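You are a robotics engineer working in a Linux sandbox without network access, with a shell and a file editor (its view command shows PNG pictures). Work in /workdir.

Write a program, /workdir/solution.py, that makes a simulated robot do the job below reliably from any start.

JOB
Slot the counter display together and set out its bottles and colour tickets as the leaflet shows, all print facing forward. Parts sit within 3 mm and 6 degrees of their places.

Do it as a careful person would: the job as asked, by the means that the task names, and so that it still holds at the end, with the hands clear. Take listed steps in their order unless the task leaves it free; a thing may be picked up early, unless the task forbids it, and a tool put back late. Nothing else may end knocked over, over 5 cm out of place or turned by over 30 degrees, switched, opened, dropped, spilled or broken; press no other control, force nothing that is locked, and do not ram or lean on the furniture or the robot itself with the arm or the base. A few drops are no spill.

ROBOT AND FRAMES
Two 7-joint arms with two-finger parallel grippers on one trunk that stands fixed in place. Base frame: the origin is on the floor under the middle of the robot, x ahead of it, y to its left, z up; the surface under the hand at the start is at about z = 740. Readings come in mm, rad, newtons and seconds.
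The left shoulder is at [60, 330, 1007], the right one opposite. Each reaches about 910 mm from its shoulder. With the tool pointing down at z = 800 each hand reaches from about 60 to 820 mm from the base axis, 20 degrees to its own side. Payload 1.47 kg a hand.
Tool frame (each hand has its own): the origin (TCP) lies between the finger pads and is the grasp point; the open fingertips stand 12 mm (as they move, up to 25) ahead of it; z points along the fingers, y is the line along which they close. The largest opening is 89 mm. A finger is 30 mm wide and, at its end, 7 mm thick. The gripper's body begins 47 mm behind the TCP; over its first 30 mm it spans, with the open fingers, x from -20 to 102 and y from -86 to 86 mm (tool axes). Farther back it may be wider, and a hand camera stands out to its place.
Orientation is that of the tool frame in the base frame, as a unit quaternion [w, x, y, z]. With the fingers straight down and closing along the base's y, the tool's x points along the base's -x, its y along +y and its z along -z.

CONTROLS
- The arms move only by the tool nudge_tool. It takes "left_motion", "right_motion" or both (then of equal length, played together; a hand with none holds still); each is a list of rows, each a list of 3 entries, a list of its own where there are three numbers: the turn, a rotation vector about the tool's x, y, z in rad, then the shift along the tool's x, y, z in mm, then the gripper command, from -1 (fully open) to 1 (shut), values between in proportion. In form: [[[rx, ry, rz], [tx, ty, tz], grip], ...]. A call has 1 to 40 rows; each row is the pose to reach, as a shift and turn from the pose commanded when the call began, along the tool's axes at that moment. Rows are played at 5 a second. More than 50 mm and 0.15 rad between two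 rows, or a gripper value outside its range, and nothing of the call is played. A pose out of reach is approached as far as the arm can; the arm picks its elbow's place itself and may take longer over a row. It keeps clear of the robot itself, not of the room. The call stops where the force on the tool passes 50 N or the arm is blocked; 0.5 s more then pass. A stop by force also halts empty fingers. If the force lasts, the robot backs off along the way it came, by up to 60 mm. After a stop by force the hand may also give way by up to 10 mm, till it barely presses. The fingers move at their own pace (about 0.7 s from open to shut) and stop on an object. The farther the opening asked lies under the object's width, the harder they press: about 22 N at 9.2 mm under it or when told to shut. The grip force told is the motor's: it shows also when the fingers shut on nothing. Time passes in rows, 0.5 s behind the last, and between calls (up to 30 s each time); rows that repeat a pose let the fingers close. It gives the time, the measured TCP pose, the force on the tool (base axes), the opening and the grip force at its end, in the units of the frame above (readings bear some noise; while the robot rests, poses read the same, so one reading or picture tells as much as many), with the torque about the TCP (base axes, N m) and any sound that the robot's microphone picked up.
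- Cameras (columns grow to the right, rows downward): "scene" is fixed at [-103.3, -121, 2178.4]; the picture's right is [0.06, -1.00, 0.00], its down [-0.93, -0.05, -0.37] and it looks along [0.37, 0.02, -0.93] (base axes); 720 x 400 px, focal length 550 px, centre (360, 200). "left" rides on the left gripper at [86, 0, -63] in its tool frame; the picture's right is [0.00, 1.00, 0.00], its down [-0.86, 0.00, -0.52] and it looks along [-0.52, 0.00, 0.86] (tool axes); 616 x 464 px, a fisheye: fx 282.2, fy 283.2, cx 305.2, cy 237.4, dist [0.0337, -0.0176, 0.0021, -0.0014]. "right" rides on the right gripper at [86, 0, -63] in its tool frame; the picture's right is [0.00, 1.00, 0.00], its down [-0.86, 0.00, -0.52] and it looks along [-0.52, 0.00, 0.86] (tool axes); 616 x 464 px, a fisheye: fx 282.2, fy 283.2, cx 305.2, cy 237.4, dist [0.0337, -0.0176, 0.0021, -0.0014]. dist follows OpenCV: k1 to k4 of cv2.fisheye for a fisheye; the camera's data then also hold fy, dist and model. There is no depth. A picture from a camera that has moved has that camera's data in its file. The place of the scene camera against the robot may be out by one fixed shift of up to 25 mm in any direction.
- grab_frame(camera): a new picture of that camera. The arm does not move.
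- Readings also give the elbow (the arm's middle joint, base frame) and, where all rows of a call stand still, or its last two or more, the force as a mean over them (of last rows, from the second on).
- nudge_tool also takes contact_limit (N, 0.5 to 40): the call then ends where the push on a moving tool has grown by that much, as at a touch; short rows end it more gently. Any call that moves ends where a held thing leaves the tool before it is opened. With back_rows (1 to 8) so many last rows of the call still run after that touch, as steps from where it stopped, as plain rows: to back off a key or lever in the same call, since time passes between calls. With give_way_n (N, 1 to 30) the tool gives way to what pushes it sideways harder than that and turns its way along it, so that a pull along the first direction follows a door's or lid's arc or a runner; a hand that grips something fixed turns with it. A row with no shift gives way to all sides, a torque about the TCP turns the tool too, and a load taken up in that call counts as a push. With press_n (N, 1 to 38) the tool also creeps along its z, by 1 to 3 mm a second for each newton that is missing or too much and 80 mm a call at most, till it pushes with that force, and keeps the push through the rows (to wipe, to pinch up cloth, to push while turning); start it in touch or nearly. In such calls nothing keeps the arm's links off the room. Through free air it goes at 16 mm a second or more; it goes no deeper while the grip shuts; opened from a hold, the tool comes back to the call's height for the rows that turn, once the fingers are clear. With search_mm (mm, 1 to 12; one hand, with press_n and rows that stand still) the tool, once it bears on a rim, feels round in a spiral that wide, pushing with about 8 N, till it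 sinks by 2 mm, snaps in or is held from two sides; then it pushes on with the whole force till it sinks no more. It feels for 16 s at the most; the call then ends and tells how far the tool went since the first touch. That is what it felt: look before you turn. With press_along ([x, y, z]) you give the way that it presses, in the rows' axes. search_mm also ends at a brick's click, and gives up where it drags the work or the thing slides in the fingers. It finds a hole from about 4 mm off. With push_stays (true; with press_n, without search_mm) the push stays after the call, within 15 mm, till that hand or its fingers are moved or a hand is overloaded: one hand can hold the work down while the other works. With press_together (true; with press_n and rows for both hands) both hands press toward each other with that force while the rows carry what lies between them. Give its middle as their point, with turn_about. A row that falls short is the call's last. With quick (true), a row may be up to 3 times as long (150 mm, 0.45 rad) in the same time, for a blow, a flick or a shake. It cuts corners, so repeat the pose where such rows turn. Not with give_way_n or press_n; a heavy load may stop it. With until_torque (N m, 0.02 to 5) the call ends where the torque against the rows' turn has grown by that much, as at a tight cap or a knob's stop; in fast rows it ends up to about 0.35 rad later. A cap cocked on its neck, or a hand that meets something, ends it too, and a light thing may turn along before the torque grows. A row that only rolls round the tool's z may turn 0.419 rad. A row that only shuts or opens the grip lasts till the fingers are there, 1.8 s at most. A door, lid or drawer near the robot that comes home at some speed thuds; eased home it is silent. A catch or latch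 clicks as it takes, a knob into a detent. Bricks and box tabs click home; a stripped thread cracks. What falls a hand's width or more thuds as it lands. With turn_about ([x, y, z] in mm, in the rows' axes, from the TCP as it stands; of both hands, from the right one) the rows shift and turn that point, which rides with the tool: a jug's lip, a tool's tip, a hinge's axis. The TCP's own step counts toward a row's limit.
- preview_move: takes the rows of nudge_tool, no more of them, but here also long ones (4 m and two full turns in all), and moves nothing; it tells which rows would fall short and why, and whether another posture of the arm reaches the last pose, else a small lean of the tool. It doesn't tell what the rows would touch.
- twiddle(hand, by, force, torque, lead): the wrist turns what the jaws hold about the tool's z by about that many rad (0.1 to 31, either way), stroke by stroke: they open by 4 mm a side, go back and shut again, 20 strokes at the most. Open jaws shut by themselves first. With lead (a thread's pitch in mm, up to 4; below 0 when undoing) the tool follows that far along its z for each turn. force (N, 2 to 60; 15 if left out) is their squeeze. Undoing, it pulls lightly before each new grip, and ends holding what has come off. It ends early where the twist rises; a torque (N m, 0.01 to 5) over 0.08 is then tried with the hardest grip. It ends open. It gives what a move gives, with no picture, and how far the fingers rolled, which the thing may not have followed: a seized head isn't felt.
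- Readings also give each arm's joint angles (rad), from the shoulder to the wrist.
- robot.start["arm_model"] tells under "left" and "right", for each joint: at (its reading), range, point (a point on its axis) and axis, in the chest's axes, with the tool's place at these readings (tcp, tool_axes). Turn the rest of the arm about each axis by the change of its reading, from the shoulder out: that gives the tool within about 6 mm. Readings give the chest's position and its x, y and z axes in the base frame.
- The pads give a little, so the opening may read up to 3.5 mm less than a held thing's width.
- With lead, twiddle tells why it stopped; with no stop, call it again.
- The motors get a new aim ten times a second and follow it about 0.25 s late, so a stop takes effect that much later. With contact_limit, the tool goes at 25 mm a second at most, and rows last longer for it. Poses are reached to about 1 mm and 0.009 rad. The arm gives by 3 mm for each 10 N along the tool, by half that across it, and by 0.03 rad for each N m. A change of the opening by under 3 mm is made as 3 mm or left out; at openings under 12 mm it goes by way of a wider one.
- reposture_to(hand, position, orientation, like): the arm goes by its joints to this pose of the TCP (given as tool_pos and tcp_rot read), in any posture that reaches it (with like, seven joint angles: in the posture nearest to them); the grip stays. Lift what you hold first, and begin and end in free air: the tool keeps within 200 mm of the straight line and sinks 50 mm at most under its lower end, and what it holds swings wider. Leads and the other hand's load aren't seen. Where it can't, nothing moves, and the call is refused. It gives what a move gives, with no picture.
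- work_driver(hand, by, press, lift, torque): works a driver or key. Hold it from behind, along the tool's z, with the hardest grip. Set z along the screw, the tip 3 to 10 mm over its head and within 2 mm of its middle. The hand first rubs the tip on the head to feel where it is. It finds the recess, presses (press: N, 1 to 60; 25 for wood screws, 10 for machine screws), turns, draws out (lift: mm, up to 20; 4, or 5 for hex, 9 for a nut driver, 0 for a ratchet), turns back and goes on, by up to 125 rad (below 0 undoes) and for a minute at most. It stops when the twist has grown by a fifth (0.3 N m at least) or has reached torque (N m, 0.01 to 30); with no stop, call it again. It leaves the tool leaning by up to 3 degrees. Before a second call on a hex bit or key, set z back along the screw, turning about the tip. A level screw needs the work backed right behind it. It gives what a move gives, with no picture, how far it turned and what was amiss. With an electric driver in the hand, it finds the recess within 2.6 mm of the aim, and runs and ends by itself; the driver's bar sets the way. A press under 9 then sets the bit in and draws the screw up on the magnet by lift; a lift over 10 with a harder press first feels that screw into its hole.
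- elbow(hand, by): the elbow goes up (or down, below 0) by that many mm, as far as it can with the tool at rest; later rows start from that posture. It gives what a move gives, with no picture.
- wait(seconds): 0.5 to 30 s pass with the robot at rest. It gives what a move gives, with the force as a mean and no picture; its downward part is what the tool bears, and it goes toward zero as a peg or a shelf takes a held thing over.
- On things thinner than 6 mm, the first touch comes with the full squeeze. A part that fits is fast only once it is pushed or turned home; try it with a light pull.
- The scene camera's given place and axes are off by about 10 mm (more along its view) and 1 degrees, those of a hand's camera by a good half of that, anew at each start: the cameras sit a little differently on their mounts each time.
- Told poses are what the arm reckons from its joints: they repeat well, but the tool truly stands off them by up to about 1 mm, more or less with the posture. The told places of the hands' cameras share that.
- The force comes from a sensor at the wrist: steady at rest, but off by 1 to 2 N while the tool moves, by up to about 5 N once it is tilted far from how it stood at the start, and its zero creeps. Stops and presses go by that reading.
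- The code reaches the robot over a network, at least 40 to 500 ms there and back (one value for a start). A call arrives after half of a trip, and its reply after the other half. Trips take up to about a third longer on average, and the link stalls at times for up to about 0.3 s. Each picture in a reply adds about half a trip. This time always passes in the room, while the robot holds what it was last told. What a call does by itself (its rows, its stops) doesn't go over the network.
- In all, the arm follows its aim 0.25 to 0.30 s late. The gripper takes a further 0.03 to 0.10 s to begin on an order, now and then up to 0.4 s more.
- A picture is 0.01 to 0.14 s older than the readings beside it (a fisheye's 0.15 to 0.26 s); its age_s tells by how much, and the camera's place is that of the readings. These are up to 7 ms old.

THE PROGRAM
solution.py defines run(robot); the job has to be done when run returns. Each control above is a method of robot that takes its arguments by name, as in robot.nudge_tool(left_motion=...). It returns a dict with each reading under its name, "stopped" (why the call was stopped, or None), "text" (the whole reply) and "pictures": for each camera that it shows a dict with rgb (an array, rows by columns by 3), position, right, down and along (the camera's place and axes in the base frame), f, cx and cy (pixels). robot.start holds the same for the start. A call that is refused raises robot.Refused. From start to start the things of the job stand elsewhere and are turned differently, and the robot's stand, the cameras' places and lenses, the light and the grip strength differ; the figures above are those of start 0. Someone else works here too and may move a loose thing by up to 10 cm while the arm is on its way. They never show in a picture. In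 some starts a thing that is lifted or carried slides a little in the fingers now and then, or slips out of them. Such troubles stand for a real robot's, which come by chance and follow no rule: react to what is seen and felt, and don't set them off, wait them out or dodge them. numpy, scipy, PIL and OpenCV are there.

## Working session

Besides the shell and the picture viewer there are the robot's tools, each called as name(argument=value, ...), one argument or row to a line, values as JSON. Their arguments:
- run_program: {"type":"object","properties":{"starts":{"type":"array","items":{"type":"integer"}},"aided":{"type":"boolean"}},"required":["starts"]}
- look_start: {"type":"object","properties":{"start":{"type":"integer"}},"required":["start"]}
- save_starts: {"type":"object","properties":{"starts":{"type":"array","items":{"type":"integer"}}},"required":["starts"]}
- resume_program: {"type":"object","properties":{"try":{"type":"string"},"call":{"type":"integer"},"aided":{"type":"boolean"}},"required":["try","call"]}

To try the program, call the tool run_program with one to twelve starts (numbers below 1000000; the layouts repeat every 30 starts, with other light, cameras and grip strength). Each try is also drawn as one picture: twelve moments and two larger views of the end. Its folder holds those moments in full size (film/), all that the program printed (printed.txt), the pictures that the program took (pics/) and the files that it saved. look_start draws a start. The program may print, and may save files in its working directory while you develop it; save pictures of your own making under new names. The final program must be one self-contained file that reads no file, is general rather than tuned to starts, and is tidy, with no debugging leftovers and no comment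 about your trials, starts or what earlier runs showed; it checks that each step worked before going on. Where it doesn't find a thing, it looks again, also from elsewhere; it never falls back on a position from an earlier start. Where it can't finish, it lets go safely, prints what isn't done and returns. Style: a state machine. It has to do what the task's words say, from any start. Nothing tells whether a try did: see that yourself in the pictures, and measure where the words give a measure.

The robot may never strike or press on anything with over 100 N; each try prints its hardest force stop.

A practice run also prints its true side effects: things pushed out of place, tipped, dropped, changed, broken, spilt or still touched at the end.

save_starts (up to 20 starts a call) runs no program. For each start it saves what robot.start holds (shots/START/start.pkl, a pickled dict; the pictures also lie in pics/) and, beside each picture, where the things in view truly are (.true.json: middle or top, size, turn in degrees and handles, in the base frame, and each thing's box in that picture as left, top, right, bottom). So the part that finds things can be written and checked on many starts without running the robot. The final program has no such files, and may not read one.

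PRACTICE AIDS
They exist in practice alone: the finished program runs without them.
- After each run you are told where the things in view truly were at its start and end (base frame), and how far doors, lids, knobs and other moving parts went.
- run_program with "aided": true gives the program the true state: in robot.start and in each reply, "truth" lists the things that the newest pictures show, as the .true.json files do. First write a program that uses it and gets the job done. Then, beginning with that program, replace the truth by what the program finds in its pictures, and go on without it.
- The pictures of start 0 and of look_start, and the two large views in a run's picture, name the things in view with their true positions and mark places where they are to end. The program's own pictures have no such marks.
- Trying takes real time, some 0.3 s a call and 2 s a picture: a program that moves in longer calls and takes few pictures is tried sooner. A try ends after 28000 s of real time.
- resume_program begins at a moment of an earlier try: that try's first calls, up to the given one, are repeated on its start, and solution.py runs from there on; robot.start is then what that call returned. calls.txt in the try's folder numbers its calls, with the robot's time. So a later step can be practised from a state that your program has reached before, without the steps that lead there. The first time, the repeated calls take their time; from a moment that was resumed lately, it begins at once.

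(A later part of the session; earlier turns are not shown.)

```bash
cd /workdir; cat src/a_geometry.py src/b_vision.py
```

```text
"""Builds the counter display and sets out its bottles and tickets, in the leaflet's order.

The hand cameras are calibrated on the display's base. Every part is found by fitting its outline
to pictures, carried by one hand while the other watches, felt into its place and checked again.
Lengths are in mm, poses are 4 x 4 matrices, and a part's origin is the middle of its foot.
"""
import itertools

import cv2
import numpy as np
from scipy.spatial.transform import Rotation


# ---------------------------------------------------------------- poses and boxes

def frame(place=(0, 0, 0), axes=np.eye(3)):
    pose = np.eye(4)
    pose[:3, :3], pose[:3, 3] = axes, place
    return pose


def shift(x, y, z):
    return frame((x, y, z))


def turn(axis, degrees):
    a, b = {'x': (1, 2), 'y': (2, 0), 'z': (0, 1)}[axis]
    pose = np.eye(4)
    pose[a, a] = pose[b, b] = np.cos(np.radians(degrees))
    pose[b, a] = np.sin(np.radians(degrees))
    pose[a, b] = -pose[b, a]
    return pose


def inverse(pose):
    return frame(-pose[:3, 3] @ pose[:3, :3], pose[:3, :3].T)


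def carried(pose, points):
    return np.asarray(points, float) @ pose[:3, :3].T + pose[:3, 3]


def screw(step):
    """The pose for a shift and a rotation vector."""
    return frame(step[:3], Rotation.from_rotvec(step[3:]).as_matrix())


def unscrew(pose):
    return np.r_[pose[:3, 3], Rotation.from_matrix(pose[:3, :3]).as_rotvec()]


def apart(a, b):
    """Distance and angle (degrees) between two poses."""
    cosine = ((a[:3, :3] * b[:3, :3]).sum() - 1) / 2
    return np.linalg.norm(a[:3, 3] - b[:3, 3]), np.degrees(np.arccos(np.clip(cosine, -1, 1)))


def raised(pose, height):
    return shift(0, 0, height) @ pose


def heading(pose):
    """Turn about the vertical in degrees, told by the pose's y axis."""
    return np.degrees(np.arctan2(-pose[0, 1], pose[1, 1]))


def wrapped(degrees):
    return (degrees + 180) % 360 - 180


def unit(vectors):
    return vectors / (np.linalg.norm(vectors, axis=-1, keepdims=True) + 1e-9)


def ramp(value, zero, one):
    return np.clip((value - zero) / (one - zero), 0, 1)


def blocks(*spans):
    """Boxes from (x0, x1, y0, y1, z0, z1); each is five rows: middle, three axes, half sizes."""
    spans = np.array(spans, float).reshape(-1, 3, 2)
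    boxes = np.zeros((len(spans), 5, 3))
    boxes[:, 0], boxes[:, 1:4], boxes[:, 4] = spans.mean(2), np.eye(3), abs(spans[..., 1] - spans[..., 0]) / 2
    return boxes


def bar(start, end, side, width, depth):
    """A box round a line, with its width toward side; it overhangs both ends by half its depth."""
    along = unit(end - start)
    side = unit(side - along * (side @ along))
    half = np.linalg.norm(end - start) / 2 + depth / 2, width / 2, depth / 2
    return np.array([[(start + end) / 2, along, side, np.cross(along, side), half]])


def placed(pose, boxes):
    moved = boxes.copy()
    moved[:, :4] = boxes[:, :4] @ pose[:3, :3].T
    moved[:, 0] += pose[:3, 3]
    return moved


def grown(boxes, by):
    larger = boxes.copy()
    larger[:, 4] = np.maximum(boxes[:, 4] + by, .1)
    return larger


def joined(*groups):
    return np.concatenate([np.zeros((0, 5, 3)), *groups])


def extents(boxes):
    return (abs(boxes[:, 1:4]) * boxes[:, 4, :, None]).sum(1)


def inside(points, boxes):
    local = np.einsum('pbk,bik->pbi', points[:, None] - boxes[:, 0], boxes[:, 1:4])
    return (abs(local) <= boxes[:, 4]).all(2).any(1)


def clearance(these, those, enough=30.):
    """A lower bound of the gap between two sets of boxes, by separating axes."""
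    rough = abs(these[:, None, 0] - those[:, 0]) - extents(these)[:, None] - extents(those)
    i, j = np.nonzero(rough.max(2) < enough)
    if not len(i):
        return enough
    a, b = these[i], those[j]
    axes = np.concatenate([a[:, 1:4], b[:, 1:4], unit(np.cross(a[:, 1:4, None], b[:, None, 1:4])).reshape(-1, 9, 3)], 1)
    gap = abs(axes @ (a[:, 0] - b[:, 0])[..., None])
    for box in (a, b):
        gap -= abs(axes @ box[:, 1:4].transpose(0, 2, 1)) @ box[:, 4, :, None]
    return min(enough, float(gap.max(1).min()))


def hidden(eye, points, boxes):
    """Which of the points have a box between them and the eye."""
    covered = np.zeros(len(points), bool)
    offset, rays = boxes[:, 0] - eye, points - eye
    distance, radius = np.linalg.norm(offset, axis=1), np.linalg.norm(boxes[:, 4], axis=1)
    cone = np.where(distance > radius, np.sqrt(np.maximum(distance ** 2 - radius ** 2, 0)), -np.inf)
    i, j = np.nonzero(unit(rays) @ offset.T >= cone)
    origin = np.einsum('bik,bk->bi', boxes[:, 1:4], -offset)[j]
    ray = np.einsum('nik,nk->ni', boxes[j, 1:4], rays[i]) + 1e-9
    near, far = (-np.sign(ray) * boxes[j, 4] - origin) / ray, (np.sign(ray) * boxes[j, 4] - origin) / ray
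    covered[i[np.maximum(near.max(1), 0) < np.minimum(far.min(1), 1)]] = True
    return covered


# ---------------------------------------------------------------- the kit

class Shape:
    """Boxes that stand for a part's body, and wires that give its outline from any side.

    A wire is a point of an edge, its direction, the normals of the faces beside it, the radius it
    is rounded with, and the part's colour there.
    """

    def __init__(self, boxes, wires, slack=.3):
        self.boxes, self.core = boxes, grown(boxes, -slack)
        self.points, self.along, self.one, self.other, self.radius, self.colours = map(np.array, zip(*wires))
        self.height = (boxes[:, 0, 2] + extents(boxes)[:, 2]).max()
        self.middle = np.average(boxes[:, 0], axis=0, weights=boxes[:, 4].prod(1))

    def outline(self, eye, some=slice(None)):
        """Outline points, outward normals, and which of them count for an eye in the part's frame."""
        one, other = self.one[some], self.other[some]
        normal = unit(np.cross(self.along[some], self.points[some] - eye[..., None, :]))
        normal *= np.where((normal * (one + other)).sum(-1) < 0, -1, 1)[..., None]
        counts = ((normal * one).sum(-1) >= -.01) & ((normal * other).sum(-1) >= -.01)
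        return self.points[some] + normal * self.radius[some, None], normal, counts


def spread(half, pitch):
    count = max(1, round(2 * half / pitch))
    return (np.arange(count) + .5) / count * 2 * half - half


def box_wires(boxes, colour, pitch, margin=0.):
    wires, axes = [], np.eye(3)
    for box, k, s, t in itertools.product(boxes, range(3), (-1, 1), (-1, 1)):
        one, other = s * axes[k - 1], t * axes[k - 2]
        if box[4, k] > margin + 1:
            points = box[0] + (one + other) * box[4] + spread(box[4, k] - margin, pitch)[:, None] * axes[k]
            buried = inside(points + .2 * (one - other), boxes) | inside(points + .2 * (other - one), boxes)
            wires += [(point, axes[k], one, other, 0, colour) for point in points[~buried]]
    return wires


def slot_wires(middle, half, colour):
    wires, axes = [], np.eye(3)
    for k, s in itertools.product(range(2), (-1, 1)):
        out = s * axes[k]
        wires += [(middle - out * half[k] + t * axes[1 - k], axes[1 - k], out, out, 0, colour)
                  for t in spread(half[1 - k] - .5, 6)]
    return wires


def ring_wires(radius, height, rounding, up, colour):
    wires = []
    for angle in np.arange(28) * 2 * np.pi / 28:
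        out = np.array([np.cos(angle), np.sin(angle), 0])
        wires.append((out * (radius - rounding) + [0, 0, height - up * rounding], np.cross([0, 0, 1], out),
                      out, (0, 0, up), rounding, colour))
    return wires


SIDE, COLUMNS = 112., (78., 26., -26., -78.)
PANEL_X, TICKET_X, TICKET_DEPTH = 9., -84., 10.
MAT_Z, TABLE_Z = -18., -26.
CAP_RADIUS, CAP_HEIGHT, POCKET_DEPTH = 13.2, 18.5, 8.
ORDER = ('amber', 'blue', 'white', 'black')


def base_shape():
    boxes = blocks((-95, 95, -132, 132, MAT_Z, 0))
    wires = [w for w in box_wires(boxes, 'white', 8) if w[0][2] == 0]
    for y in (SIDE, -SIDE):
        wires += slot_wires(np.array([PANEL_X, y, 0]), (45.4, 3.4), 'white')
    for y in COLUMNS:
        wires += slot_wires(np.array([TICKET_X, y, 0]), (2, 17.5), 'white')
    return Shape(boxes, wires)


def panel_shape():
    steps = [(-80, 46), (-72.4, 30), (-67.6, 46), (-44.5, 64), (-30.5, 46), (-22.9, 30), (-18.1, 46), (-8, 82),
             (15.5, 100), (29.5, 82), (37.1, 66), (41.9, 82), (53, 142), (64.1, 113), (68.9, 142), (80, 0)]
    boxes = blocks((-45, 45, -3, 3, 0, 12), *[(a, b, -3, 3, 12, top) for (a, top), (b, _) in zip(steps, steps[1:])])
    return Shape(boxes, box_wires(boxes, 'teal', 6))


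def strip_shape(height, colour):
    ends = [(-2, 2, s * a, s * b, foot, height) for s in (-1, 1) for a, b, foot in ((108.5, 115.5, 16), (115.5, 124, 0))]
    boxes = blocks((-2, 2, -108.5, 108.5, 0, height), *ends)
    return Shape(boxes, box_wires(boxes, colour, 6))


def tier_shape(colour):
    boxes = blocks((-25, 25, -124, 124, 0, 12))
    slots = [w for y in (SIDE, -SIDE) for w in slot_wires(np.array([0, y, 12]), (7.4, 3.4), colour)]
    return Shape(boxes, box_wires(boxes, colour, 6) + slots)


def bottle_shape(radius, height, colour):
    cap, neck, none = 'black' if colour == 'black' else 'white', height - CAP_HEIGHT, np.zeros(3)
    wires = (ring_wires(radius, 0, 4, -1, colour) + ring_wires(radius, neck - 2, 7, 1, colour)
             + ring_wires(CAP_RADIUS, neck, .5, -1, cap) + ring_wires(CAP_RADIUS, height, 1, 1, cap))
    for s in (-1, 1):
        wires += [((0, 0, z), (0, 0, s), none, none, radius, colour) for z in np.arange(6, neck - 9, 5)]
        wires += [((0, 0, z), (0, 0, s), none, none, CAP_RADIUS, cap) for z in np.arange(neck + 2, height - 1, 3)]
    slabs = blocks(*[(-.92 * r, .92 * r, -.53 * r, .53 * r, foot, top)
                     for r, foot, top in ((radius, 0, neck - 4), (CAP_RADIUS, neck - 4, height))])
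    return Shape(joined(*[placed(turn('z', angle), slabs) for angle in (0, 60, 120)]), wires, slack=2.5)


def ticket_shape(colour):
    boxes = blocks((-1.5, 1.5, -17, 17, 0, 32))
    return Shape(boxes, box_wires(boxes, colour, 2.5, margin=2.5))


# The work place in the frame of the base's top: where the holders are, and what must not be touched.
PANEL_HOLDERS = [shift(20, y, MAT_Z) for y in (-170, -216)]
STRIP_HOLDERS = [shift(x, 290, MAT_Z) for x in (-18, 20, 58, 96)]
TICKET_HOLDERS = [shift(-160, y, MAT_Z) for y in (96, 33.5, -29, -91.5)]
MAT = blocks((-224, 123, -440, 432, TABLE_Z, MAT_Z))
TABLE = blocks((-247, 450, -678, 680, TABLE_Z - 30, TABLE_Z))
WALL = blocks((-1200, 700, -900, -692, -700, 900))
LEAFLET = placed(shift(178, -405, TABLE_Z) @ turn('z', 7) @ turn('y', 30), blocks((-5, 60, -220, 220, 0, 310)))
CLOTH = blocks((110, 400, 380, 680, TABLE_Z, 60))
HOLDERS = joined(
    *[placed(at, blocks((x - 8, x + 8, s * 3.5, s * 9.5, 0, 10))) for at in PANEL_HOLDERS for x in (-32, 32) for s in (-1, 1)],
    *[placed(at, blocks((s * 2.5, s * 8.5, y - 8, y + 8, 0, 10))) for at in STRIP_HOLDERS for y in (-80, 80) for s in (-1, 1)],
    *[placed(at, blocks((s * 2, s * 8, -13, 13, 0, 10))) for at in TICKET_HOLDERS for s in (-1, 1)])


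class Thing:
    """A part: its pose (None while it is not found), and where it stands in the job."""

    def __init__(self, name, kind, shape, colour, diameter=0.):
        self.name, self.kind, self.shape, self.colour, self.diameter = name, kind, shape, colour, diameter
        self.pose, self.done, self.given_up = None, False, False

    def boxes(self):
        return placed(self.pose, self.shape.boxes)

    def middle(self):
        return carried(self.pose, self.shape.middle)


# ---------------------------------------------------------------- pictures

# Hue, its spread (degrees), and the least saturation of each colour.
HUES = {'teal': (177, 22, .25), 'green': (135, 30, .13), 'pink': (350, 20, .14), 'gold': (40, 13, .4),
        'cream': (45, 20, .1), 'amber': (15, 14, .4), 'blue': (230, 16, .38)}
VIEW_DOUBT = np.array([.45, .45, .45, .0013, .0013, .0013])
MOUNT_DOUBT = np.array([6, 6, 6, .012, .012, .012])


class Camera:
    """What is learnt about a hand camera: how it sits on its mount, and its colour cast."""

    def __init__(self, picture):
        self.mount = np.eye(4)
        self.balance_on(picture)

    def balance_on(self, picture):
        pixels = picture['rgb'].reshape(-1, 3)[::7].astype(float)
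        pixels = pixels[(pixels.max(1) < 250) & (pixels.min(1) > .6 * pixels.max(1))]
        light = pixels[pixels.sum(1) > np.percentile(pixels.sum(1), 80)]
        cast = np.median(light / light.mean(1, keepdims=True), axis=0)
        self.balance = (np.array([1.02, 1.005, .975]) / cast).astype(np.float32)


class View:
    """A fisheye picture, with the robot's parts that stood in the way when it was taken."""

    def __init__(self, picture, camera, robot_boxes):
        u, _, v = np.linalg.svd(np.array([picture['right'], picture['down'], picture['along']], float).T)
        self.told, self.camera, self.robot_boxes = frame(picture['position'], u @ v), camera, robot_boxes
        self.focal, self.centre = np.array([picture['f'], picture['fy']]), np.array([picture['cx'], picture['cy']])
        self.lens, self.error = picture['dist'], np.eye(4)
        rgb = cv2.GaussianBlur(picture['rgb'].astype(np.float32), (0, 0), .7)
        rgb *= camera.balance + (1 - camera.balance) * ramp(rgb.min(2, keepdims=True), 225, 250)
        self.rgb, self.matches = rgb / np.float32(np.percentile(rgb[::4, ::4].mean(2), 92)), {}

    @property
    def pose(self):
        return self.told @ self.camera.mount @ self.error

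    def project(self, points):
        local = carried(inverse(self.pose), points)
        radius = np.hypot(local[..., 0], local[..., 1]) + 1e-9
        angle = np.arctan2(radius, local[..., 2])
        square, k = np.minimum(angle, 1.4) ** 2, self.lens
        bent = angle * (1 + square * (k[0] + square * (k[1] + square * (k[2] + square * k[3]))))
        return local[..., :2] * (bent / radius)[..., None] * self.focal + self.centre

    def shows(self, pixels):
        size = np.array(self.rgb.shape[1::-1])
        return ((pixels > 5) & (pixels < size - 6)).all(-1) & (np.linalg.norm(pixels - self.centre, axis=-1) < 300)

    def match(self, colour):
        """How well each pixel agrees with a colour, from 0 to 1."""
        if colour not in self.matches:
            hue, saturation, value = cv2.split(cv2.cvtColor(self.rgb, cv2.COLOR_RGB2HSV))
            if colour == 'white':
                match = ramp(saturation, .32, .2) * ramp(value, .15, .3)
                match *= ramp((self.rgb[..., 2] - self.rgb[..., 0]) / (value + .01), .13, .06)
            elif colour == 'black':
                match = ramp(value, .42, .22) * ramp(saturation * value, .09, .05)
            else:
                middle, width, least = HUES[colour]
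                match = ramp(abs(wrapped(hue - middle)), 1.4 * width, .8 * width) * ramp(saturation, .7 * least, 1.2 * least)
                match *= ramp(saturation * value, .015, .035)
                if colour == 'cream':
                    match *= ramp(saturation, .55, .42) * ramp(value, .25, .4)
            self.matches[colour] = match.astype(np.float32)
        return self.matches[colour]

    def matching(self, colours, pixels):
        """Agreement at pixels whose first index runs along colours."""
        result = np.zeros(pixels.shape[:-1], np.float32)
        for colour in set(colours):
            result[colours == colour] = sample(self.match(colour), pixels[colours == colour])
        return result


def sample(image, pixels):
    flat = pixels.reshape(-1, 2).astype(np.float32)
    padded = np.zeros((len(flat) // 1024 + 1, 1024, 2), np.float32)
    padded.reshape(-1, 2)[:len(flat)] = flat
    values = cv2.remap(image, padded, None, cv2.INTER_LINEAR)
    return values.reshape(-1, *image.shape[2:])[:len(flat)].reshape(pixels.shape[:-1] + image.shape[2:])


def contrast(one, other):
    return np.linalg.norm(one - other, axis=-1) / (.35 + (one + other).mean(-1) / 2)


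def visible(view, thing, others):
    """The outline of a thing as far as a view can show it: wires, points, normals."""
    eye = view.pose[:3, 3]
    points, normals, counts = thing.shape.outline(carried(inverse(thing.pose), eye))
    points, normals = carried(thing.pose, points), normals @ thing.pose[:3, :3].T
    wires = np.nonzero(counts & view.shows(view.project(points)))[0]
    points, normals = points[wires], normals[wires]
    free = ~hidden(eye, points, joined(placed(thing.pose, thing.shape.core), grown(view.robot_boxes, 1.5)))
    forward = points + 2 * unit(eye - points)
    free &= ~hidden(eye, forward, others) & ~hidden(eye, forward - 1.5 * normals, others)
    return wires[free], points[free], normals[free]


def trace(view, thing, others, reach):
    """Looks for the thing's edge across its expected outline, up to reach pixels either way."""
    wires, points, normals = visible(view, thing, others)
    pixels = view.project(points)
    across = unit(view.project(points + .1 * normals) - pixels)
    steps = np.arange(-reach - 3, reach + 3.1, .5)
    line = pixels[:, None] + steps[:, None] * across[:, None]
    rgb, match = sample(view.rgb, line), view.matching(thing.shape.colours[wires], line)
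    count = len(steps) - 12

    def part(values, offset):
        return values[:, 6 + offset:6 + offset + count]

    below, here, above = (np.linalg.norm(part(rgb, k + 1) - part(rgb, k - 1), axis=-1) for k in (-1, 0, 1))
    within, without = (part(match, -3) + part(match, -5)) / 2, (part(match, 3) + part(match, 5)) / 2
    strength = contrast(part(rgb, -3), part(rgb, 3))
    worth = (here >= below) & (here > above) & (within > .35) & (strength > .06)
    merit = worth * within * (1 - .75 * without) * strength / (strength + .25) * np.exp(-.5 * (steps[6:-6] / reach) ** 2)
    rows, best = np.arange(len(wires)), merit.argmax(1)
    a, b, c = below[rows, best], here[rows, best], above[rows, best]
    offset = steps[6 + best] + .25 * np.clip((c - a) / (2 * b - a - c + 1e-9), -1, 1)
    found = merit[rows, best] > 0
    local = carried(inverse(thing.pose), points[found])
    return len(wires), local, normals[found], (pixels + offset[:, None] * across)[found], across[found]


def fit(views, doubts, surroundings, reaches=(6, 4, 2.5, 2), pivots=None, mounts=False):
    """Moves things so that their outlines agree with the views.

    doubts gives for each thing how far it may be off (three shifts, three turns) about its pivot,
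    which is its own pose unless pivots names another. surroundings(thing) gives what may hide it.
    With mounts the cameras' seats are fitted too. Returns, for each thing, the share of its visible
    outline that was found, and the number of points in that outline.
    """
    things, cameras = list(doubts), list(dict.fromkeys(view.camera for view in views)) if mounts else []
    slot = {item: slice(6 * k, 6 * k + 6) for k, item in enumerate([*things, *views, *cameras])}
    doubt = np.concatenate([*[doubts[thing] for thing in things], *[VIEW_DOUBT] * len(views), *[MOUNT_DOUBT] * len(cameras)])
    pivot = {thing: (pivots or {}).get(thing, thing.pose) for thing in things}
    rest = {thing: inverse(pivot[thing]) @ thing.pose for thing in things}
    seats, state = {camera: camera.mount for camera in cameras}, np.zeros(len(doubt))
    for view in views:
        view.error = np.eye(4)

    def leverage(pose, points, slopes):
        return np.hstack([slopes @ pose[:3, :3], np.cross(points - pose[:3, 3], slopes) @ pose[:3, :3]])

    for reach in reaches:
        traces = {}
        for thing in things:
            others = surroundings(thing)
            traces.update({(thing, view): trace(view, thing, others, reach) for view in views})
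        for width in (.6 * reach, .35 * reach, .2 * reach, .2 * reach):
            matrix, pull, hits = np.diag(doubt ** -2.), -state / doubt ** 2, dict.fromkeys(things, 0)
            for (thing, view), (_, local, normals, seen, across) in traces.items():
                points = carried(thing.pose, local)
                pixels = view.project(points)
                miss = ((seen - pixels) * across).sum(1)
                slopes = normals * ((view.project(points + .1 * normals) - pixels) * across).sum(1, keepdims=True) / .1
                rows = np.zeros((len(points), len(doubt)))
                rows[:, slot[thing]] = leverage(pivot[thing] @ screw(state[slot[thing]]), points, slopes)
                rows[:, slot[view]] = -leverage(view.pose, points, slopes)
                if mounts:
                    rows[:, slot[view.camera]] = rows[:, slot[view]]
                weights = 1 / (1 + (miss / width) ** 2) / max(1, reach / 2.5) ** 2
                matrix += rows.T @ (rows * weights[:, None])
                pull += rows.T @ (miss * weights)
                hits[thing] += int((abs(miss) < 1.1).sum())
            state += np.linalg.solve(matrix, pull)
            for thing in things:
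                thing.pose = pivot[thing] @ screw(state[slot[thing]]) @ rest[thing]
            for view in views:
                view.error = screw(state[slot[view]])
            for camera in cameras:
                camera.mount = seats[camera] @ screw(state[slot[camera]])
    totals = {thing: sum(traces[thing, view][0] for view in views) for thing in things}
    return {thing: (hits[thing] / max(totals[thing], 1), totals[thing]) for thing in things}


def sweep(views, thing, poses, depth, others):
    """Scores many poses of a thing: its colour depth mm inside the outline, and a change across it."""
    shape, axes, places = thing.shape, poses[:, :3, :3], poses[:, None, :3, 3]
    some = np.random.default_rng(0).permutation(len(shape.points))[:150]
    gained, asked = np.zeros(len(poses)), np.zeros(len(poses))
    for view in views:
        eye = view.pose[:3, 3]
        points, normals, counts = shape.outline(((eye - places) @ axes)[:, 0], some)
        points, normals = points @ axes.transpose(0, 2, 1) + places, normals @ axes.transpose(0, 2, 1)
        which, wires = np.nonzero(counts)
        points, normals = points[which, wires], normals[which, wires]
        inner, outer = view.project(points - depth * normals), view.project(points + depth * normals)
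        free = view.shows(inner) & view.shows(outer)
        cells, back = np.unique(np.round(points[free] / 8).astype(np.int64) @ [1, 1 << 12, 1 << 24], True, True)[1:]
        probes = points[free][cells]
        free[free] = ~hidden(eye, probes + 12 * unit(eye - probes), joined(others, view.robot_boxes))[back]
        which, colours, inner, outer = which[free], shape.colours[some][wires[free]], inner[free], outer[free]
        change = contrast(sample(view.rgb, inner), sample(view.rgb, outer))
        score = view.matching(colours, inner) * (1 - .3 * view.matching(colours, outer)) * change / (change + .1)
        gained += np.bincount(which, score, len(poses))
        asked += np.bincount(which, minlength=len(poses))
    return gained / (asked + .15 * asked.max() + 1)


def tinted(views, colour, points):
    """Which points show the colour, with some edge near by, in most of the views that reach them."""
    agree, shown = np.zeros(len(points)), np.zeros(len(points))
    for view in views:
        pixels = view.project(points)
        free = view.shows(pixels) & ~hidden(view.pose[:3, 3], points, view.robot_boxes)
        edges = cv2.morphologyEx(view.rgb.mean(2), cv2.MORPH_GRADIENT, np.ones((3, 3))) > .06
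        likely = cv2.dilate(view.match(colour), np.ones((5, 5))) * cv2.dilate(edges.astype(np.uint8), np.ones((61, 61)))
        agree += free * sample(likely, pixels)
        shown += free
    return agree > .55 * np.maximum(shown, 1)


def likeliest(views, thing, poses, depth, others, count):
    """The best few of the poses, no two alike."""
    scores = np.concatenate([np.zeros(0)] + [sweep(views, thing, poses[k:k + 3000], depth, others)
                                             for k in range(0, len(poses), 3000)])
    middles, best = poses[:, :3, :3] @ thing.shape.middle + poses[:, :3, 3], []
    while len(best) < count and len(scores) and scores.max() > .12:
        k = scores.argmax()
        best.append(poses[k])
        alike = (np.linalg.norm(middles - middles[k], axis=1) < 4 * depth) & ((poses * poses[k])[:, :3, :3].sum((1, 2)) > 2.5)
        scores[alike] = 0
    return best


def lattice(origin, xs, ys, attitudes=(np.eye(4),)):
    """Every attitude at every point of a grid in the x-y plane of origin."""
    poses = np.tile(np.array(attitudes)[:, None], (1, len(xs) * len(ys), 1, 1))
    poses[..., :2, 3] += np.array(np.meshgrid(xs, ys)).reshape(2, -1).T
    return origin @ poses.reshape(-1, 4, 4)


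def around(half, step):
    return np.arange(-half, half + step / 2, step)
```

```bash
cd /workdir; cat src/c_arm.py src/d_plan.py src/dev.py src/build.py
```

```text
# ---------------------------------------------------------------- the arms

class Trouble(Exception):
    """A step did not work as planned."""


DOWN = frame(axes=np.diag([-1., 1, -1]))
CAMERA_PLACE = np.array([86., 0, -63])
STRETCH_LIMIT, TRAVEL_GAP, TRAVEL_STEP = 645., 12., 32.
PALM = blocks((-22, 35, -54, 54, -80, -46), (-37, 37, -50, 50, -150, -80), (-58, -33, -25, 25, -118, -80),
              (73, 112, -14, 14, -97, -62), (35, 112, -12, 12, -160, -90), (-46, 46, -56, 46, -305, -150))


def attitude(yaw, lean=0.):
    """The tool pointing down, leaning about its closing axis (above 0 lifts the camera) and turned."""
    return turn('z', yaw) @ turn('y', lean) @ DOWN


def tip_length(opening):
    return np.sqrt(55 ** 2 - (opening / 2 - 9) ** 2) - 29.9


def hand_boxes(opening):
    """The hand in the tool's frame; the first four boxes are the fingers' ends."""
    half, tip = opening / 2, tip_length(opening)
    swing = np.arcsin((half - 9) / 55) + np.radians(28)
    wide, high = 36.5 + 51 * np.sin(swing), 51 * np.cos(swing) - 91
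    parts = [(15, half, half + 7, tip - 12, tip), (16, half, half + 12.5, tip - 38, tip - 12),
             (10, half + 2, half + 22, tip - 52, tip - 38), (16, half + 4, half + 33, -76, tip - 52),
             (8, 20, (half + 33 + wide) / 2, -80, (tip - 54 + high + 9) / 2), (8, 20, wide, -95, high + 8)]
    return joined(blocks(*[(-x, x, s * a, s * b, c, d) for x, a, b, c, d in parts for s in (-1, 1)]), PALM)


def line(start, end, step, spin=None):
    """Evenly spaced poses after start up to end; spin is the turn about the vertical on the way."""
    spin = wrapped(heading(end) - heading(start)) if spin is None else spin
    first, last = ((turn('z', -heading(pose)) @ pose)[:3, :3] for pose in (start, end))
    tilt, way = Rotation.from_matrix(first.T @ last).as_rotvec(), end[:3, 3] - start[:3, 3]
    count = int(max(np.linalg.norm(way) / step, (abs(np.radians(spin)) + np.linalg.norm(tilt)) / .11)) + 1
    return [frame(start[:3, 3] + way * s) @ turn('z', heading(start) + spin * s) @ frame(axes=first) @ screw(np.r_[0, 0, 0, tilt * s])
            for s in np.arange(1, count + 1) / count]


class Link:
    """The robot's controls, with the newest readings kept."""

    def __init__(self, robot):
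        self.robot, self.reading = robot, robot.start

    def call(self, control, **arguments):
        try:
            reply = getattr(self.robot, control)(**arguments)
        except self.robot.Refused as refusal:
            raise Trouble(f'{control} was refused: {refusal}')
        if 'left_tool_pos' in reply:
            self.reading = reply
        DEV.call(control, arguments, reply)  #DEV
        return reply


class Arm:
    """One arm: its readings, what it can reach, the room it takes up, and its moves."""

    def __init__(self, link, name):
        self.link, self.name, self.side = link, name, 1 if name == 'left' else -1
        self.shoulder = np.array(link.reading['chest position']) + link.robot.start['arm_model'][name]['point'][0]
        self.camera = Camera(link.robot.start['pictures'][name])
        self.rest = frame(self.shoulder + [330, -50 * self.side, 85]) @ attitude(70 * self.side)
        self.asked_opening, self.asked_axes = 89., self.pose[:3, :3]
        self.load, self.grip, self.width = None, None, 0.

    def read(self, key):
        return self.link.reading[f'{self.name}_{key}']

    @property
    def pose(self):
        w, x, y, z = self.read('tcp_rot')
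        return frame(self.read('tool_pos'), Rotation.from_quat([x, y, z, w]).as_matrix())

    def joints(self, pose):
        """Where the tool's axis meets the wrist, the wrist and the raised elbow are for a pose."""
        cuff = pose[:3, 3] - 247 * pose[:3, 2]
        out = cuff - self.shoulder
        wrist = cuff - 76 * unit(out - pose[:3, 2] * (out @ pose[:3, 2]))
        span, along = np.linalg.norm(wrist - self.shoulder), unit(wrist - self.shoulder)
        ahead = (span ** 2 + 297.7 ** 2 - 351.2 ** 2) / (2 * span)
        up = unit(np.array([0, 0, 1]) - along * along[2])
        return cuff, wrist, self.shoulder + along * ahead + up * np.sqrt(max(297.7 ** 2 - ahead ** 2, 0))

    def posture(self, pose):
        """The arm's stretch, the wrist's bend, and its roll, which cannot pass 0 or 360 degrees."""
        cuff, wrist, elbow = self.joints(pose)
        out, forearm = cuff - wrist, wrist - elbow
        bend = np.degrees(np.arctan2(forearm @ out / 76, forearm @ pose[:3, 2])) - 12.7
        roll = np.degrees(np.arctan2(-out @ pose[:3, 1], -out @ pose[:3, 0])) % 360
        return np.linalg.norm(wrist - self.shoulder), bend, roll

    def strain(self, pose):
        """How awkward a pose is; infinite where the arm cannot take it."""
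        stretch, bend, roll = self.posture(pose)
        slack = 180 - abs(roll - 180)
        if not 240 < stretch < STRETCH_LIMIT or bend < 4 or slack < 16:
            return np.inf
        return sum(max(0, excess) ** 2 for excess in ((stretch - 612) / 16, (300 - stretch) / 30, (22 - bend) / 12, (45 - slack) / 16))

    def bearing(self, point):
        return np.degrees(np.arctan2(point[1] - self.shoulder[1], point[0] - self.shoulder[0]))

    def eased(self, pose):
        """The pose, tilted toward the shoulder if that brings it into reach."""
        toward = self.bearing(pose[:3, 3])
        for degrees in (0, 2, 4, 7, 10, 14, 18):
            tilted = frame(pose[:3, 3]) @ turn('z', toward) @ turn('y', -degrees) @ turn('z', -toward) @ frame(axes=pose[:3, :3])
            if self.posture(tilted)[0] < STRETCH_LIMIT - 3:
                return tilted
        return pose

    def boxes(self, pose=None, opening=None):
        """The hand and arm as they stand, or as they would stand at a pose."""
        cuff, wrist, elbow = self.joints(self.pose if pose is None else pose)
        if pose is None:
            pose, elbow = self.pose, np.array(self.read('elbow'))
        across = np.cross(cuff - wrist, pose[:3, 2])
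        return joined(placed(pose, hand_boxes(self.read('opening') if opening is None else opening)),
                      bar(cuff, wrist, across, 140, 92), bar(wrist, elbow, across, 125, 95),
                      bar(elbow, self.shoulder, np.cross(wrist - self.shoulder, [0, 0, 1]), 130, 110))

    def gap(self, pose, obstacles, opening=None):
        """The room that the arm and its load would have at a pose."""
        load = [placed(pose @ inverse(self.grip), self.load.shape.boxes)] if self.load else []
        return clearance(joined(self.boxes(pose, opening), *load), obstacles)

    def route(self, goal, obstacles, opening=None):
        """Legs of poses that lead to the goal clear of the obstacles, or None."""
        start = self.pose
        roll = 180 + self.side * np.degrees(self.read('joint angles')[6])
        spin = wrapped(heading(goal) - heading(start))
        spin += 360 * round((self.posture(goal)[2] - roll - spin) / 360)
        ends = [min(TRAVEL_GAP, self.gap(pose, obstacles, opening) - 1) for pose in (start, goal)]
        slack = min(14, 178 - abs(roll - 180), 178 - abs(self.posture(start)[2] - 180))

        def passable(leg, need):
            for pose in leg:
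                stretch, bend, roll = self.posture(pose)
                if not 225 < stretch < STRETCH_LIMIT + 3 or bend < -5 or 180 - abs(roll - 180) < slack:
                    return False
            return all(self.gap(pose, obstacles, opening) >= need for pose in leg)

        def over(pose, height):
            return self.eased(raised(pose, height - pose[2, 3]))

        direct = line(start, goal, TRAVEL_STEP, spin)
        if passable(direct[:-1], TRAVEL_GAP if len(direct) > 3 else min(ends)):
            return [direct]
        top = max(start[2, 3], goal[2, 3])
        for inward, height in itertools.product((None, 0, .3, .6), top + np.array([0, 30, 65, 105, 150, 200, 260])):
            first, last = over(start, height), over(goal, height)
            if inward is None:
                across = [line(first, last, TRAVEL_STEP, spin)]
            else:
                place = (1 - inward) * (first[:3, 3] + last[:3, 3]) / 2 + inward * self.rest[:3, 3]
                middle = over(frame(place) @ attitude(heading(start) + spin / 2), height)
                across = [line(a, b, TRAVEL_STEP, wrapped(heading(b) - heading(a) - spin / 2) + spin / 2)
                          for a, b in ((first, middle), (middle, last))]
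            up, down = line(start, first, 24), line(last, goal, 20)
            if passable(up, ends[0]) and passable(down, ends[1]) and passable(sum(across, []), TRAVEL_GAP):
                return [up, *across, down]
        return None

    def play(self, poses, **options):
        """Sends poses as rows. Returns why the arm stopped early, or None."""
        while poses:
            origin = self.pose
            if apart(origin, frame(axes=self.asked_axes))[1] < .7:
                origin[:3, :3] = self.asked_axes
            rows = [unscrew(inverse(origin) @ pose) for pose in poses[:40]]
            rows = list(itertools.takewhile(lambda row: np.linalg.norm(row[3:]) < 1.9, rows))
            command = float(np.clip(1 - 2 * self.asked_opening / 89, -1, 1))
            motion = [[row[3:].tolist(), row[:3].tolist(), command] for row in rows]
            stopped = self.link.call('nudge_tool', **{f'{self.name}_motion': motion}, **options)['stopped']
            self.asked_axes = (self.pose if stopped else poses[len(rows) - 1])[:3, :3]
            if self.load:
                self.load.pose = self.pose @ inverse(self.grip)
                if not self.holds():
                    raise Trouble(f'the {self.load.name} left the fingers')
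            if stopped:
                return stopped
            distance, angle = apart(self.pose, poses[len(rows) - 1])
            if distance > 10 or angle > 2.5:
                return 'it fell short'
            poses = poses[len(rows):]
        return None

    def holds(self):
        return self.read('opening') > max(1.5, self.width - 6)

    def follow(self, legs):
        stopped = self.play([pose for leg in legs for pose in leg + leg[-1:]])
        if stopped:
            raise Trouble(f'the {self.name} arm did not get through: {stopped}')

    def go(self, goal, step=10.):
        """A short move through free air."""
        self.follow([line(self.pose, goal, step)])

    def feel(self, goal, force, step=2.):
        """Moves gently toward the goal. Returns whether something was met."""
        return self.play(line(self.pose, goal, step), contact_limit=force) is not None

    def settle(self, goal):
        """Goes to the goal with a fading wobble, which keeps the wrist's joints from sticking short of it."""
        wobble = [goal @ screw(np.r_[0, 0, 0, .6 * size, .6 * size, size]) for size in (.024, -.018, .013, -.009, .006, -.003, 0)]
        self.follow([line(self.pose, goal, 10) + wobble])

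    def set_fingers(self, opening, pose=None):
        self.asked_opening = opening
        self.play([frame(self.pose[:3, 3], self.asked_axes) if pose is None else pose] * 4)

    def straighten(self, pose):
        """Goes to a pose high in free air by the joints, so that the elbow ends up on top."""
        like = np.radians([-self.side * self.bearing(pose[:3, 3]), -25, 0, 120, 0, 85, self.side * (self.posture(pose)[2] - 180)])
        x, y, z, w = Rotation.from_matrix(pose[:3, :3]).as_quat().tolist()
        self.link.call('reposture_to', hand=self.name, position=pose[:3, 3].tolist(), orientation=[w, x, y, z],
                       like=like.tolist())
        self.asked_axes = pose[:3, :3]

    def swivel(self):
        """How far the elbow has swung out from its place on top."""
        return np.linalg.norm(self.joints(self.pose)[2] - self.read('elbow'))


# ---------------------------------------------------------------- places and grasps

class Place:
    """Where a thing goes: its seat in the base's frame, and the things that take it there.

    stages are the heights over the seat at which it has to find its way into something, each with
    the direction in which it can miss: 'x', 'y' or 'xy'. entries are the points of the two side
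    panels that it meets first.
    """

    def __init__(self, thing, seat, stages, takers=(), entry=None, final=True):
        self.thing, self.seat, self.stages, self.takers, self.entry, self.final = thing, seat, stages, takers, entry, final
        self.depth, self.tries = stages[0][0] if stages else 0, 0

    def goal(self, base):
        """The seat as the takers stand now."""
        nominal = base.pose @ self.seat
        if self.entry:
            left, right = (carried(inverse(nominal) @ panel.pose, self.entry) for panel in self.takers)
            middle = (left + right) / 2
            yaw = np.degrees(np.arctan2(right[0] - left[0], left[1] - right[1]))
            return nominal @ shift(middle[0], middle[1], middle[2] - self.depth) @ turn('z', yaw)
        if self.takers and self.takers[0].kind == 'tier':
            pockets = carried(self.takers[0].pose, [(0, y, 12 - POCKET_DEPTH) for y in COLUMNS])
            nominal[:3, 3] = pockets[np.linalg.norm(pockets - nominal[:3, 3], axis=1).argmin()]
        return nominal

    def misfit(self, base):
        """How far the thing is from its seat, in mm and in degrees."""
        off = inverse(base.pose @ self.seat) @ self.thing.pose
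        period = 360 / len(spins(self.thing))
        twist = abs((heading(off) + period / 2) % period - period / 2) if period > 90 else 0
        middle = np.array([0, 0, self.thing.shape.height / 2])
        return np.linalg.norm(carried(off, middle) - middle), max(twist, np.degrees(np.arccos(min(1, off[2, 2]))))


class Grasp:
    """A way to move a thing: the arm, the tool's pose on the thing, and the poses at both ends."""

    def __init__(self, arm, grip, width, opening, tilt, spin):
        self.arm, self.grip, self.width, self.opening, self.tilt, self.spin = arm, grip, width, opening, tilt, spin

    def taking(self, thing):
        return thing.pose @ self.grip @ turn('x', self.tilt)

    def giving(self, goal):
        return goal @ turn('z', self.spin) @ self.grip


def pinch(point, yaw, lean, width):
    """The tool's pose with the pads on the vertical through point, their lowest corner level with it."""
    pose = attitude(yaw, lean)
    along = -np.clip(lean, -45, 45) / 5
    corner = min((pose[:3, :3] @ [x - along, 0, 0])[2] for x in (-15, 15))
    return frame(np.array(point, float) - [0, 0, corner]) @ pose @ shift(-along, 0, -tip_length(width))


def hold_cost(thing, grip, width):
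    """How badly the pads hold a plate: little of it between them, or its weight far to one side."""
    pads = np.array([(x, 0, tip_length(width) - z) for x in around(12, 6) for z in np.arange(3, 38, 6)])
    touching = carried(grip, pads)
    touching = touching[inside(touching, thing.shape.boxes)]
    if len(touching) < 9 or clearance(placed(grip, hand_boxes(width)[8:]), thing.shape.boxes) < 4:
        return np.inf
    lever = np.linalg.norm((touching.mean(0) - thing.shape.middle)[:2])
    return (len(pads) / len(touching) - 1) + (lever / 40) ** 2


def grips(thing):
    """Yields (cost, tool's pose on the thing, width there, opening to come and go with)."""
    height, leans = thing.shape.height, (0, 10, -10, 20, -20, 30, -30, 40, 50, 60, 72, 85)
    if thing.kind in ('panel', 'strip'):
        if thing.kind == 'panel':
            width, yaws, points = 6, (0, 180), [(x, 0, z) for x in (-2, 10, 22) for z in (46, 58)]
        else:
            bites = {32: (26, 22), 44: (32, 25), 160: (40, 55, 28)}[round(height)]
            width, yaws, points = 4, (90, 270), [(0, y, height - bite) for y in around(75, 15) for bite in bites]
        for point, yaw, lean in itertools.product(points, yaws, leans):
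            grip = pinch(point, yaw, lean, width)
            yield hold_cost(thing, grip, width) + (lean / 30) ** 2, grip, width, width + (22 if height > 150 else 14)
    elif thing.kind == 'tier':
        inner = np.sqrt({'cream': 17, 'gold': 19.5}[thing.colour] ** 2 - 15 ** 2)
        for side, y, yaw in itertools.product((-1, 1), COLUMNS, (90, 270)):
            yield (y / 50) ** 2, pinch((side * (25 + inner) / 2, y, 12.8 - POCKET_DEPTH), yaw, 0, 25 - inner), 25 - inner, 33 - inner
    elif thing.kind == 'ticket':
        for yaw, lean in itertools.product((0, 180), (-15, -22, -30, 22, 30, 40)):
            yield (lean / 30) ** 2 + (lean > 0), pinch((0, 0, TICKET_DEPTH + 3.5), yaw, lean, 34), 34, 42
    elif thing.pose[2, 2] > .7:
        for yaw, lean in itertools.product(range(0, 360, 15), (0, 12, -12, 22, -22, 32, 42, 52)):
            grip = pinch((0, 0, height - CAP_HEIGHT), yaw, lean, 2 * CAP_RADIUS)
            yield ((lean - 12) / 30) ** 2, grip, 2 * CAP_RADIUS, 2 * CAP_RADIUS + 16
    else:
        up = np.degrees(np.arctan2(thing.pose[2, 1], thing.pose[2, 0]))
        for share, (yaw, sign), lean in itertools.product((.55, .65), ((0, 1), (180, -1)), (45, 55, 65, 73, 80, 88)):
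            past = (11 - 15 * np.cos(np.radians(lean))) / np.sin(np.radians(lean))
            grip = shift(0, 0, share * height) @ attitude(up + yaw, sign * lean) @ shift(0, 0, past - tip_length(thing.diameter))
            yield (lean / 60) ** 2 + 1 - share, grip, thing.diameter, thing.diameter + 18


def spins(thing):
    """Turns about its own upright that leave a thing looking the same."""
    return {'bottle': range(0, 360, 15), 'tier': (0, 180)}.get(thing.kind, (0,))


def perch(arm, pose, height, obstacles, opening, gap):
    """A pose about height over another, a little to the front if need be, with room all round; or None."""
    for back, more in ((0, 0), (18, 0), (0, 25), (18, 25), (0, 60), (0, 110)):
        there = arm.eased(shift(-back, 0, height + more) @ pose)
        if arm.strain(there) < np.inf and arm.gap(there, obstacles, opening) >= gap:
            return there
    return None


def plan_grasp(arms, thing, goal, depth, obstacles, skip=0):
    """The least awkward grasp that is in reach and has room, both at the thing and at its goal."""
    known = {}

    def remembered(function, arm, pose, *more):
        key = function, arm, pose.round(1).tobytes(), more
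        if key not in known:
            known[key] = function(arm, pose, *more)
        return known[key]

    def reach(arm, pose, lift):
        return max(arm.strain(pose), arm.strain(raised(pose, lift)))

    def tightness(arm, pose, opening):
        gap = min(clearance(arm.boxes(raised(pose, height), opening), obstacles) for height in (0, 16, 34))
        return np.inf if gap < -2.5 or not arm.strain(arm.eased(raised(pose, 50))) < np.inf else (max(0, 7 - gap) / 2) ** 2

    options, tilts = [], {'strip': (0, 2, -2, 4, -4), 'tier': (0, 3, -3, 6, -6, 10, -10)}.get(thing.kind, (0,))
    for (cost, grip, width, opening), arm in itertools.product([g for g in grips(thing) if g[0] < np.inf], arms):
        take, tilt = min((reach(arm, Grasp(arm, grip, width, opening, tilt, 0).taking(thing), 14) / 2 + abs(tilt) / 2, tilt) for tilt in tilts)
        for spin in spins(thing) if take < np.inf else ():
            grasp = Grasp(arm, grip, width, opening, tilt, spin)
            swing = abs(wrapped(heading(grasp.giving(goal)) - heading(grasp.taking(thing))))
            options.append((cost + take + remembered(reach, arm, grasp.giving(goal), depth + 18) + swing / 150, grasp))
    best = []
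    for cost, grasp in sorted(options, key=lambda option: option[0]):
        if cost == np.inf or len(best) > skip and cost >= best[skip][0]:
            break
        cost += remembered(tightness, grasp.arm, grasp.giving(goal), grasp.width + 5)
        cost += remembered(tightness, grasp.arm, grasp.taking(thing), grasp.opening) if cost < np.inf else 0
        if cost < np.inf:
            best = sorted(best + [(cost, grasp)], key=lambda option: option[0])
    DEV.note('plan', thing.name, len(options), [(round(c, 1), g.arm.name, g.grip[:3, 3].round().tolist(), round(heading(g.taking(thing))), round(heading(g.giving(goal))), round(apart(attitude(heading(g.grip)), g.grip)[1]), g.tilt) for c, g in best[:1]])  #DEV
    return best[min(skip, len(best) - 1)][1] if best else None


def viewpoints(arm, focus, azimuth, slope, distance, roll=None):
    """Tool poses whose camera sees the focus, best first: looking along azimuth, slope degrees down."""
    wish = carried(turn('z', azimuth) @ turn('y', slope), (1, 0, 0))
    roll, leeway, options = (arm.posture(arm.pose)[2], 150, []) if roll is None else (roll, 12, [])
    for yaw, lean in itertools.product(range(0, 360, 15), (-48, -36, -24, -12, 0, 15, 30, 45, 60)):
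        pose = attitude(yaw, lean)
        for aside, dip in itertools.product((0, -22, 22), (-15, 3)):
            ray = carried(pose @ turn('y', dip) @ turn('x', aside), (0, 0, 1))
            off = np.degrees(np.arccos(min(1, ray @ wish)))
            for scale in (1, 1.25, 1.55, 1.95) if off < 42 else ():
                there = frame(focus - ray * distance * scale - pose[:3, :3] @ CAMERA_PLACE) @ pose
                options.append(((off / 14) ** 2 + (aside / 30) ** 2 + .4 * (dip > 0) + 4 * (scale - 1), there))
    options = [(cost + arm.strain(there) / 2 + abs(arm.posture(there)[2] - roll) / leeway, there) for cost, there in options]
    return [there for cost, there in sorted(options, key=lambda option: option[0]) if cost < np.inf]


import pickle, time
class Dev:
    def __init__(s):
        s.f=None; s.n=0; s.clock=0; s.calls=0; s.truth=[]; s.k=0; s.t0=time.time(); s.job=None; s.save=True
    def note(s,*a):
        if s.f is None: s.f=open('log.txt','w'); s.c=open('calls.log','w')
        print(f'{s.clock:6.1f} #{s.calls}',*a,file=s.f,flush=True)
    def call(s,control,args,r):
        s.calls+=1; s.clock=r.get('clock',s.clock)
        if s.f is None: s.note('begin')
        if r.get('truth') is not None and control=='grab_frame': s.truth=r['truth'] if not isinstance(r['truth'],dict) else r['truth'].get('things',[])
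        if control=='grab_frame':
            s.n+=1; s.last_pic=r['pictures'][args['camera']]
            return
        h=args.get('hand') or ('left' if 'left_motion' in args else 'right')
        if control!='wait': print(s.calls,s.clock,control,h,len(args.get(h+'_motion',[])),args.get('contact_limit'),r[h+'_tool_pos'],r[h+'_joint angles'],r[h+'_elbow'],'F',r[h+'_wrist_force'],r[h+'_ft_torque'],r[h+'_opening'],r['stopped'],file=s.c,flush=True)
        if r['stopped'] and 'as much as was asked' not in r['stopped']: s.note('STOP',r['stopped'])
        for line in r['text'].split('\n'):
            if 'sound' in line or 'thud' in line or 'click' in line: s.note('SOUND',line)
    def state(s,job,state):
        s.job=job
        if state.__name__ in('approach','search','recover','survey','review','stop','put_back'): s.note('==',state.__name__,job.place.thing.name if job.place else '','real',round(time.time()-s.t0))
    def views(s,views):
        for k,v in enumerate(views): v.index=s.n-len(views)+k+1
    def true(s,thing):
        key={'panel':'panel','bottle':thing.name.split()[0]+' dummy','tier':thing.colour,'ticket':'ticket'}.get(thing.kind) or thing.name.split()[-1 if 'rail' in thing.name else 0]
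        c=carried(thing.pose,(0,0,thing.shape.height/2)); T=[t for t in s.truth if key in t['name']]
        if not T: return ''
        t=min(T,key=lambda t:np.linalg.norm(c-t['centre'])); return f"err {(c-t['centre']).round(1)} tilt {t['tilt']}"
    def where(s,job,thing):
        if thing.pose is None: return 'None'
        k=inverse(job.base.pose)@thing.pose
        return f"{k[:3,3].round(1)} r{np.degrees(unscrew(k)[3:]).round(1)} {s.true(thing)}"
    def found(s,job,thing,shares): s.note('found',thing.name,[float(x) for x in shares],s.where(job,thing))
    def dump(s,job,tag,views,things,extra=None):
        if not s.save: return
        s.k+=1
        d=dict(views=[dict(index=v.index,told=v.told,mount=v.camera.mount,balance=v.camera.balance,error=v.error,robot=v.robot_boxes,hand='left' if v.camera is job.left.camera else 'right') for v in views],
               poses={t.name:t.pose for t in [job.base,*job.things]},things=[t.name for t in things],extra=extra,reading={k:v for k,v in job.link.reading.items() if k not in('pictures','truth','text')})
        pickle.dump(d,open(f'f{s.k:03d}_{tag}.pkl','wb'))
    def calibrated(s,job,share,close,wide):
        s.note('cal',round(share,2),len(close),len(wide),job.base.pose[:3,3].round(2),(unscrew(job.base.pose)[3:]*1e3).round(1),*[(unscrew(a.camera.mount)*[1,1,1,1e3,1e3,1e3]).round(1) for a in job.arms],'view err',np.array([unscrew(v.error)*[1,1,1,1e3,1e3,1e3] for v in close+wide]).std(0).round(2))
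        s.dump(job,'survey',close+wide,[job.base]+[t for t in job.things if t.pose is not None])
    def fitted(s,job,tag,views,things,share,before):
        t=things[0]; s.dump(job,tag,views,things,before)
        d=unscrew(inverse(before)@t.pose)
        s.note(f'f{s.k}',tag,len(views),round(share,2),'moved',d[:3].round(1),np.degrees(d[3:]).round(1),s.where(job,t) if tag!='held' else s.true(t),*[f'{o.name[0]}:{np.degrees(unscrew(o.pose)[3]):.1f}' for o in things[1:] if o.kind=='panel'])
    def lowered(s,job,height,offset,met):
        arm=job.grasp.arm; d=unscrew(inverse(job.target)@job.place.thing.pose)
        if met or height<0 or np.any(offset): s.note('  low',round(height,1),offset.round(1),'MET' if met else '',d[:3].round(1),(d[3:]*1e3).round(),arm.read('wrist_force'),arm.read('ft_torque'))
    def finish(s,job):
        s.note('END',[t.name for t in job.things if not t.done],'troubles',job.troubles,'pics',s.n,'real',round(time.time()-s.t0))
DEV=Dev(); np.set_printoptions(suppress=True,linewidth=250)
import sys,glob,os
D=os.path.dirname(os.path.abspath(__file__))
def source(dev=True):
    parts=[open(f).read() for f in sorted(glob.glob(D+'/[a-z]_*.py'))]
    if dev: return ''.join(parts)+open(D+'/dev.py').read()
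    return ''.join(l for l in ''.join(parts).splitlines(True) if not l.rstrip().endswith('#DEV'))
if __name__=='__main__':
    s=source('final' not in sys.argv); compile(s,'s','exec'); open(D+'/../solution.py','w').write(s); print(s.count('\n'),'lines')
```

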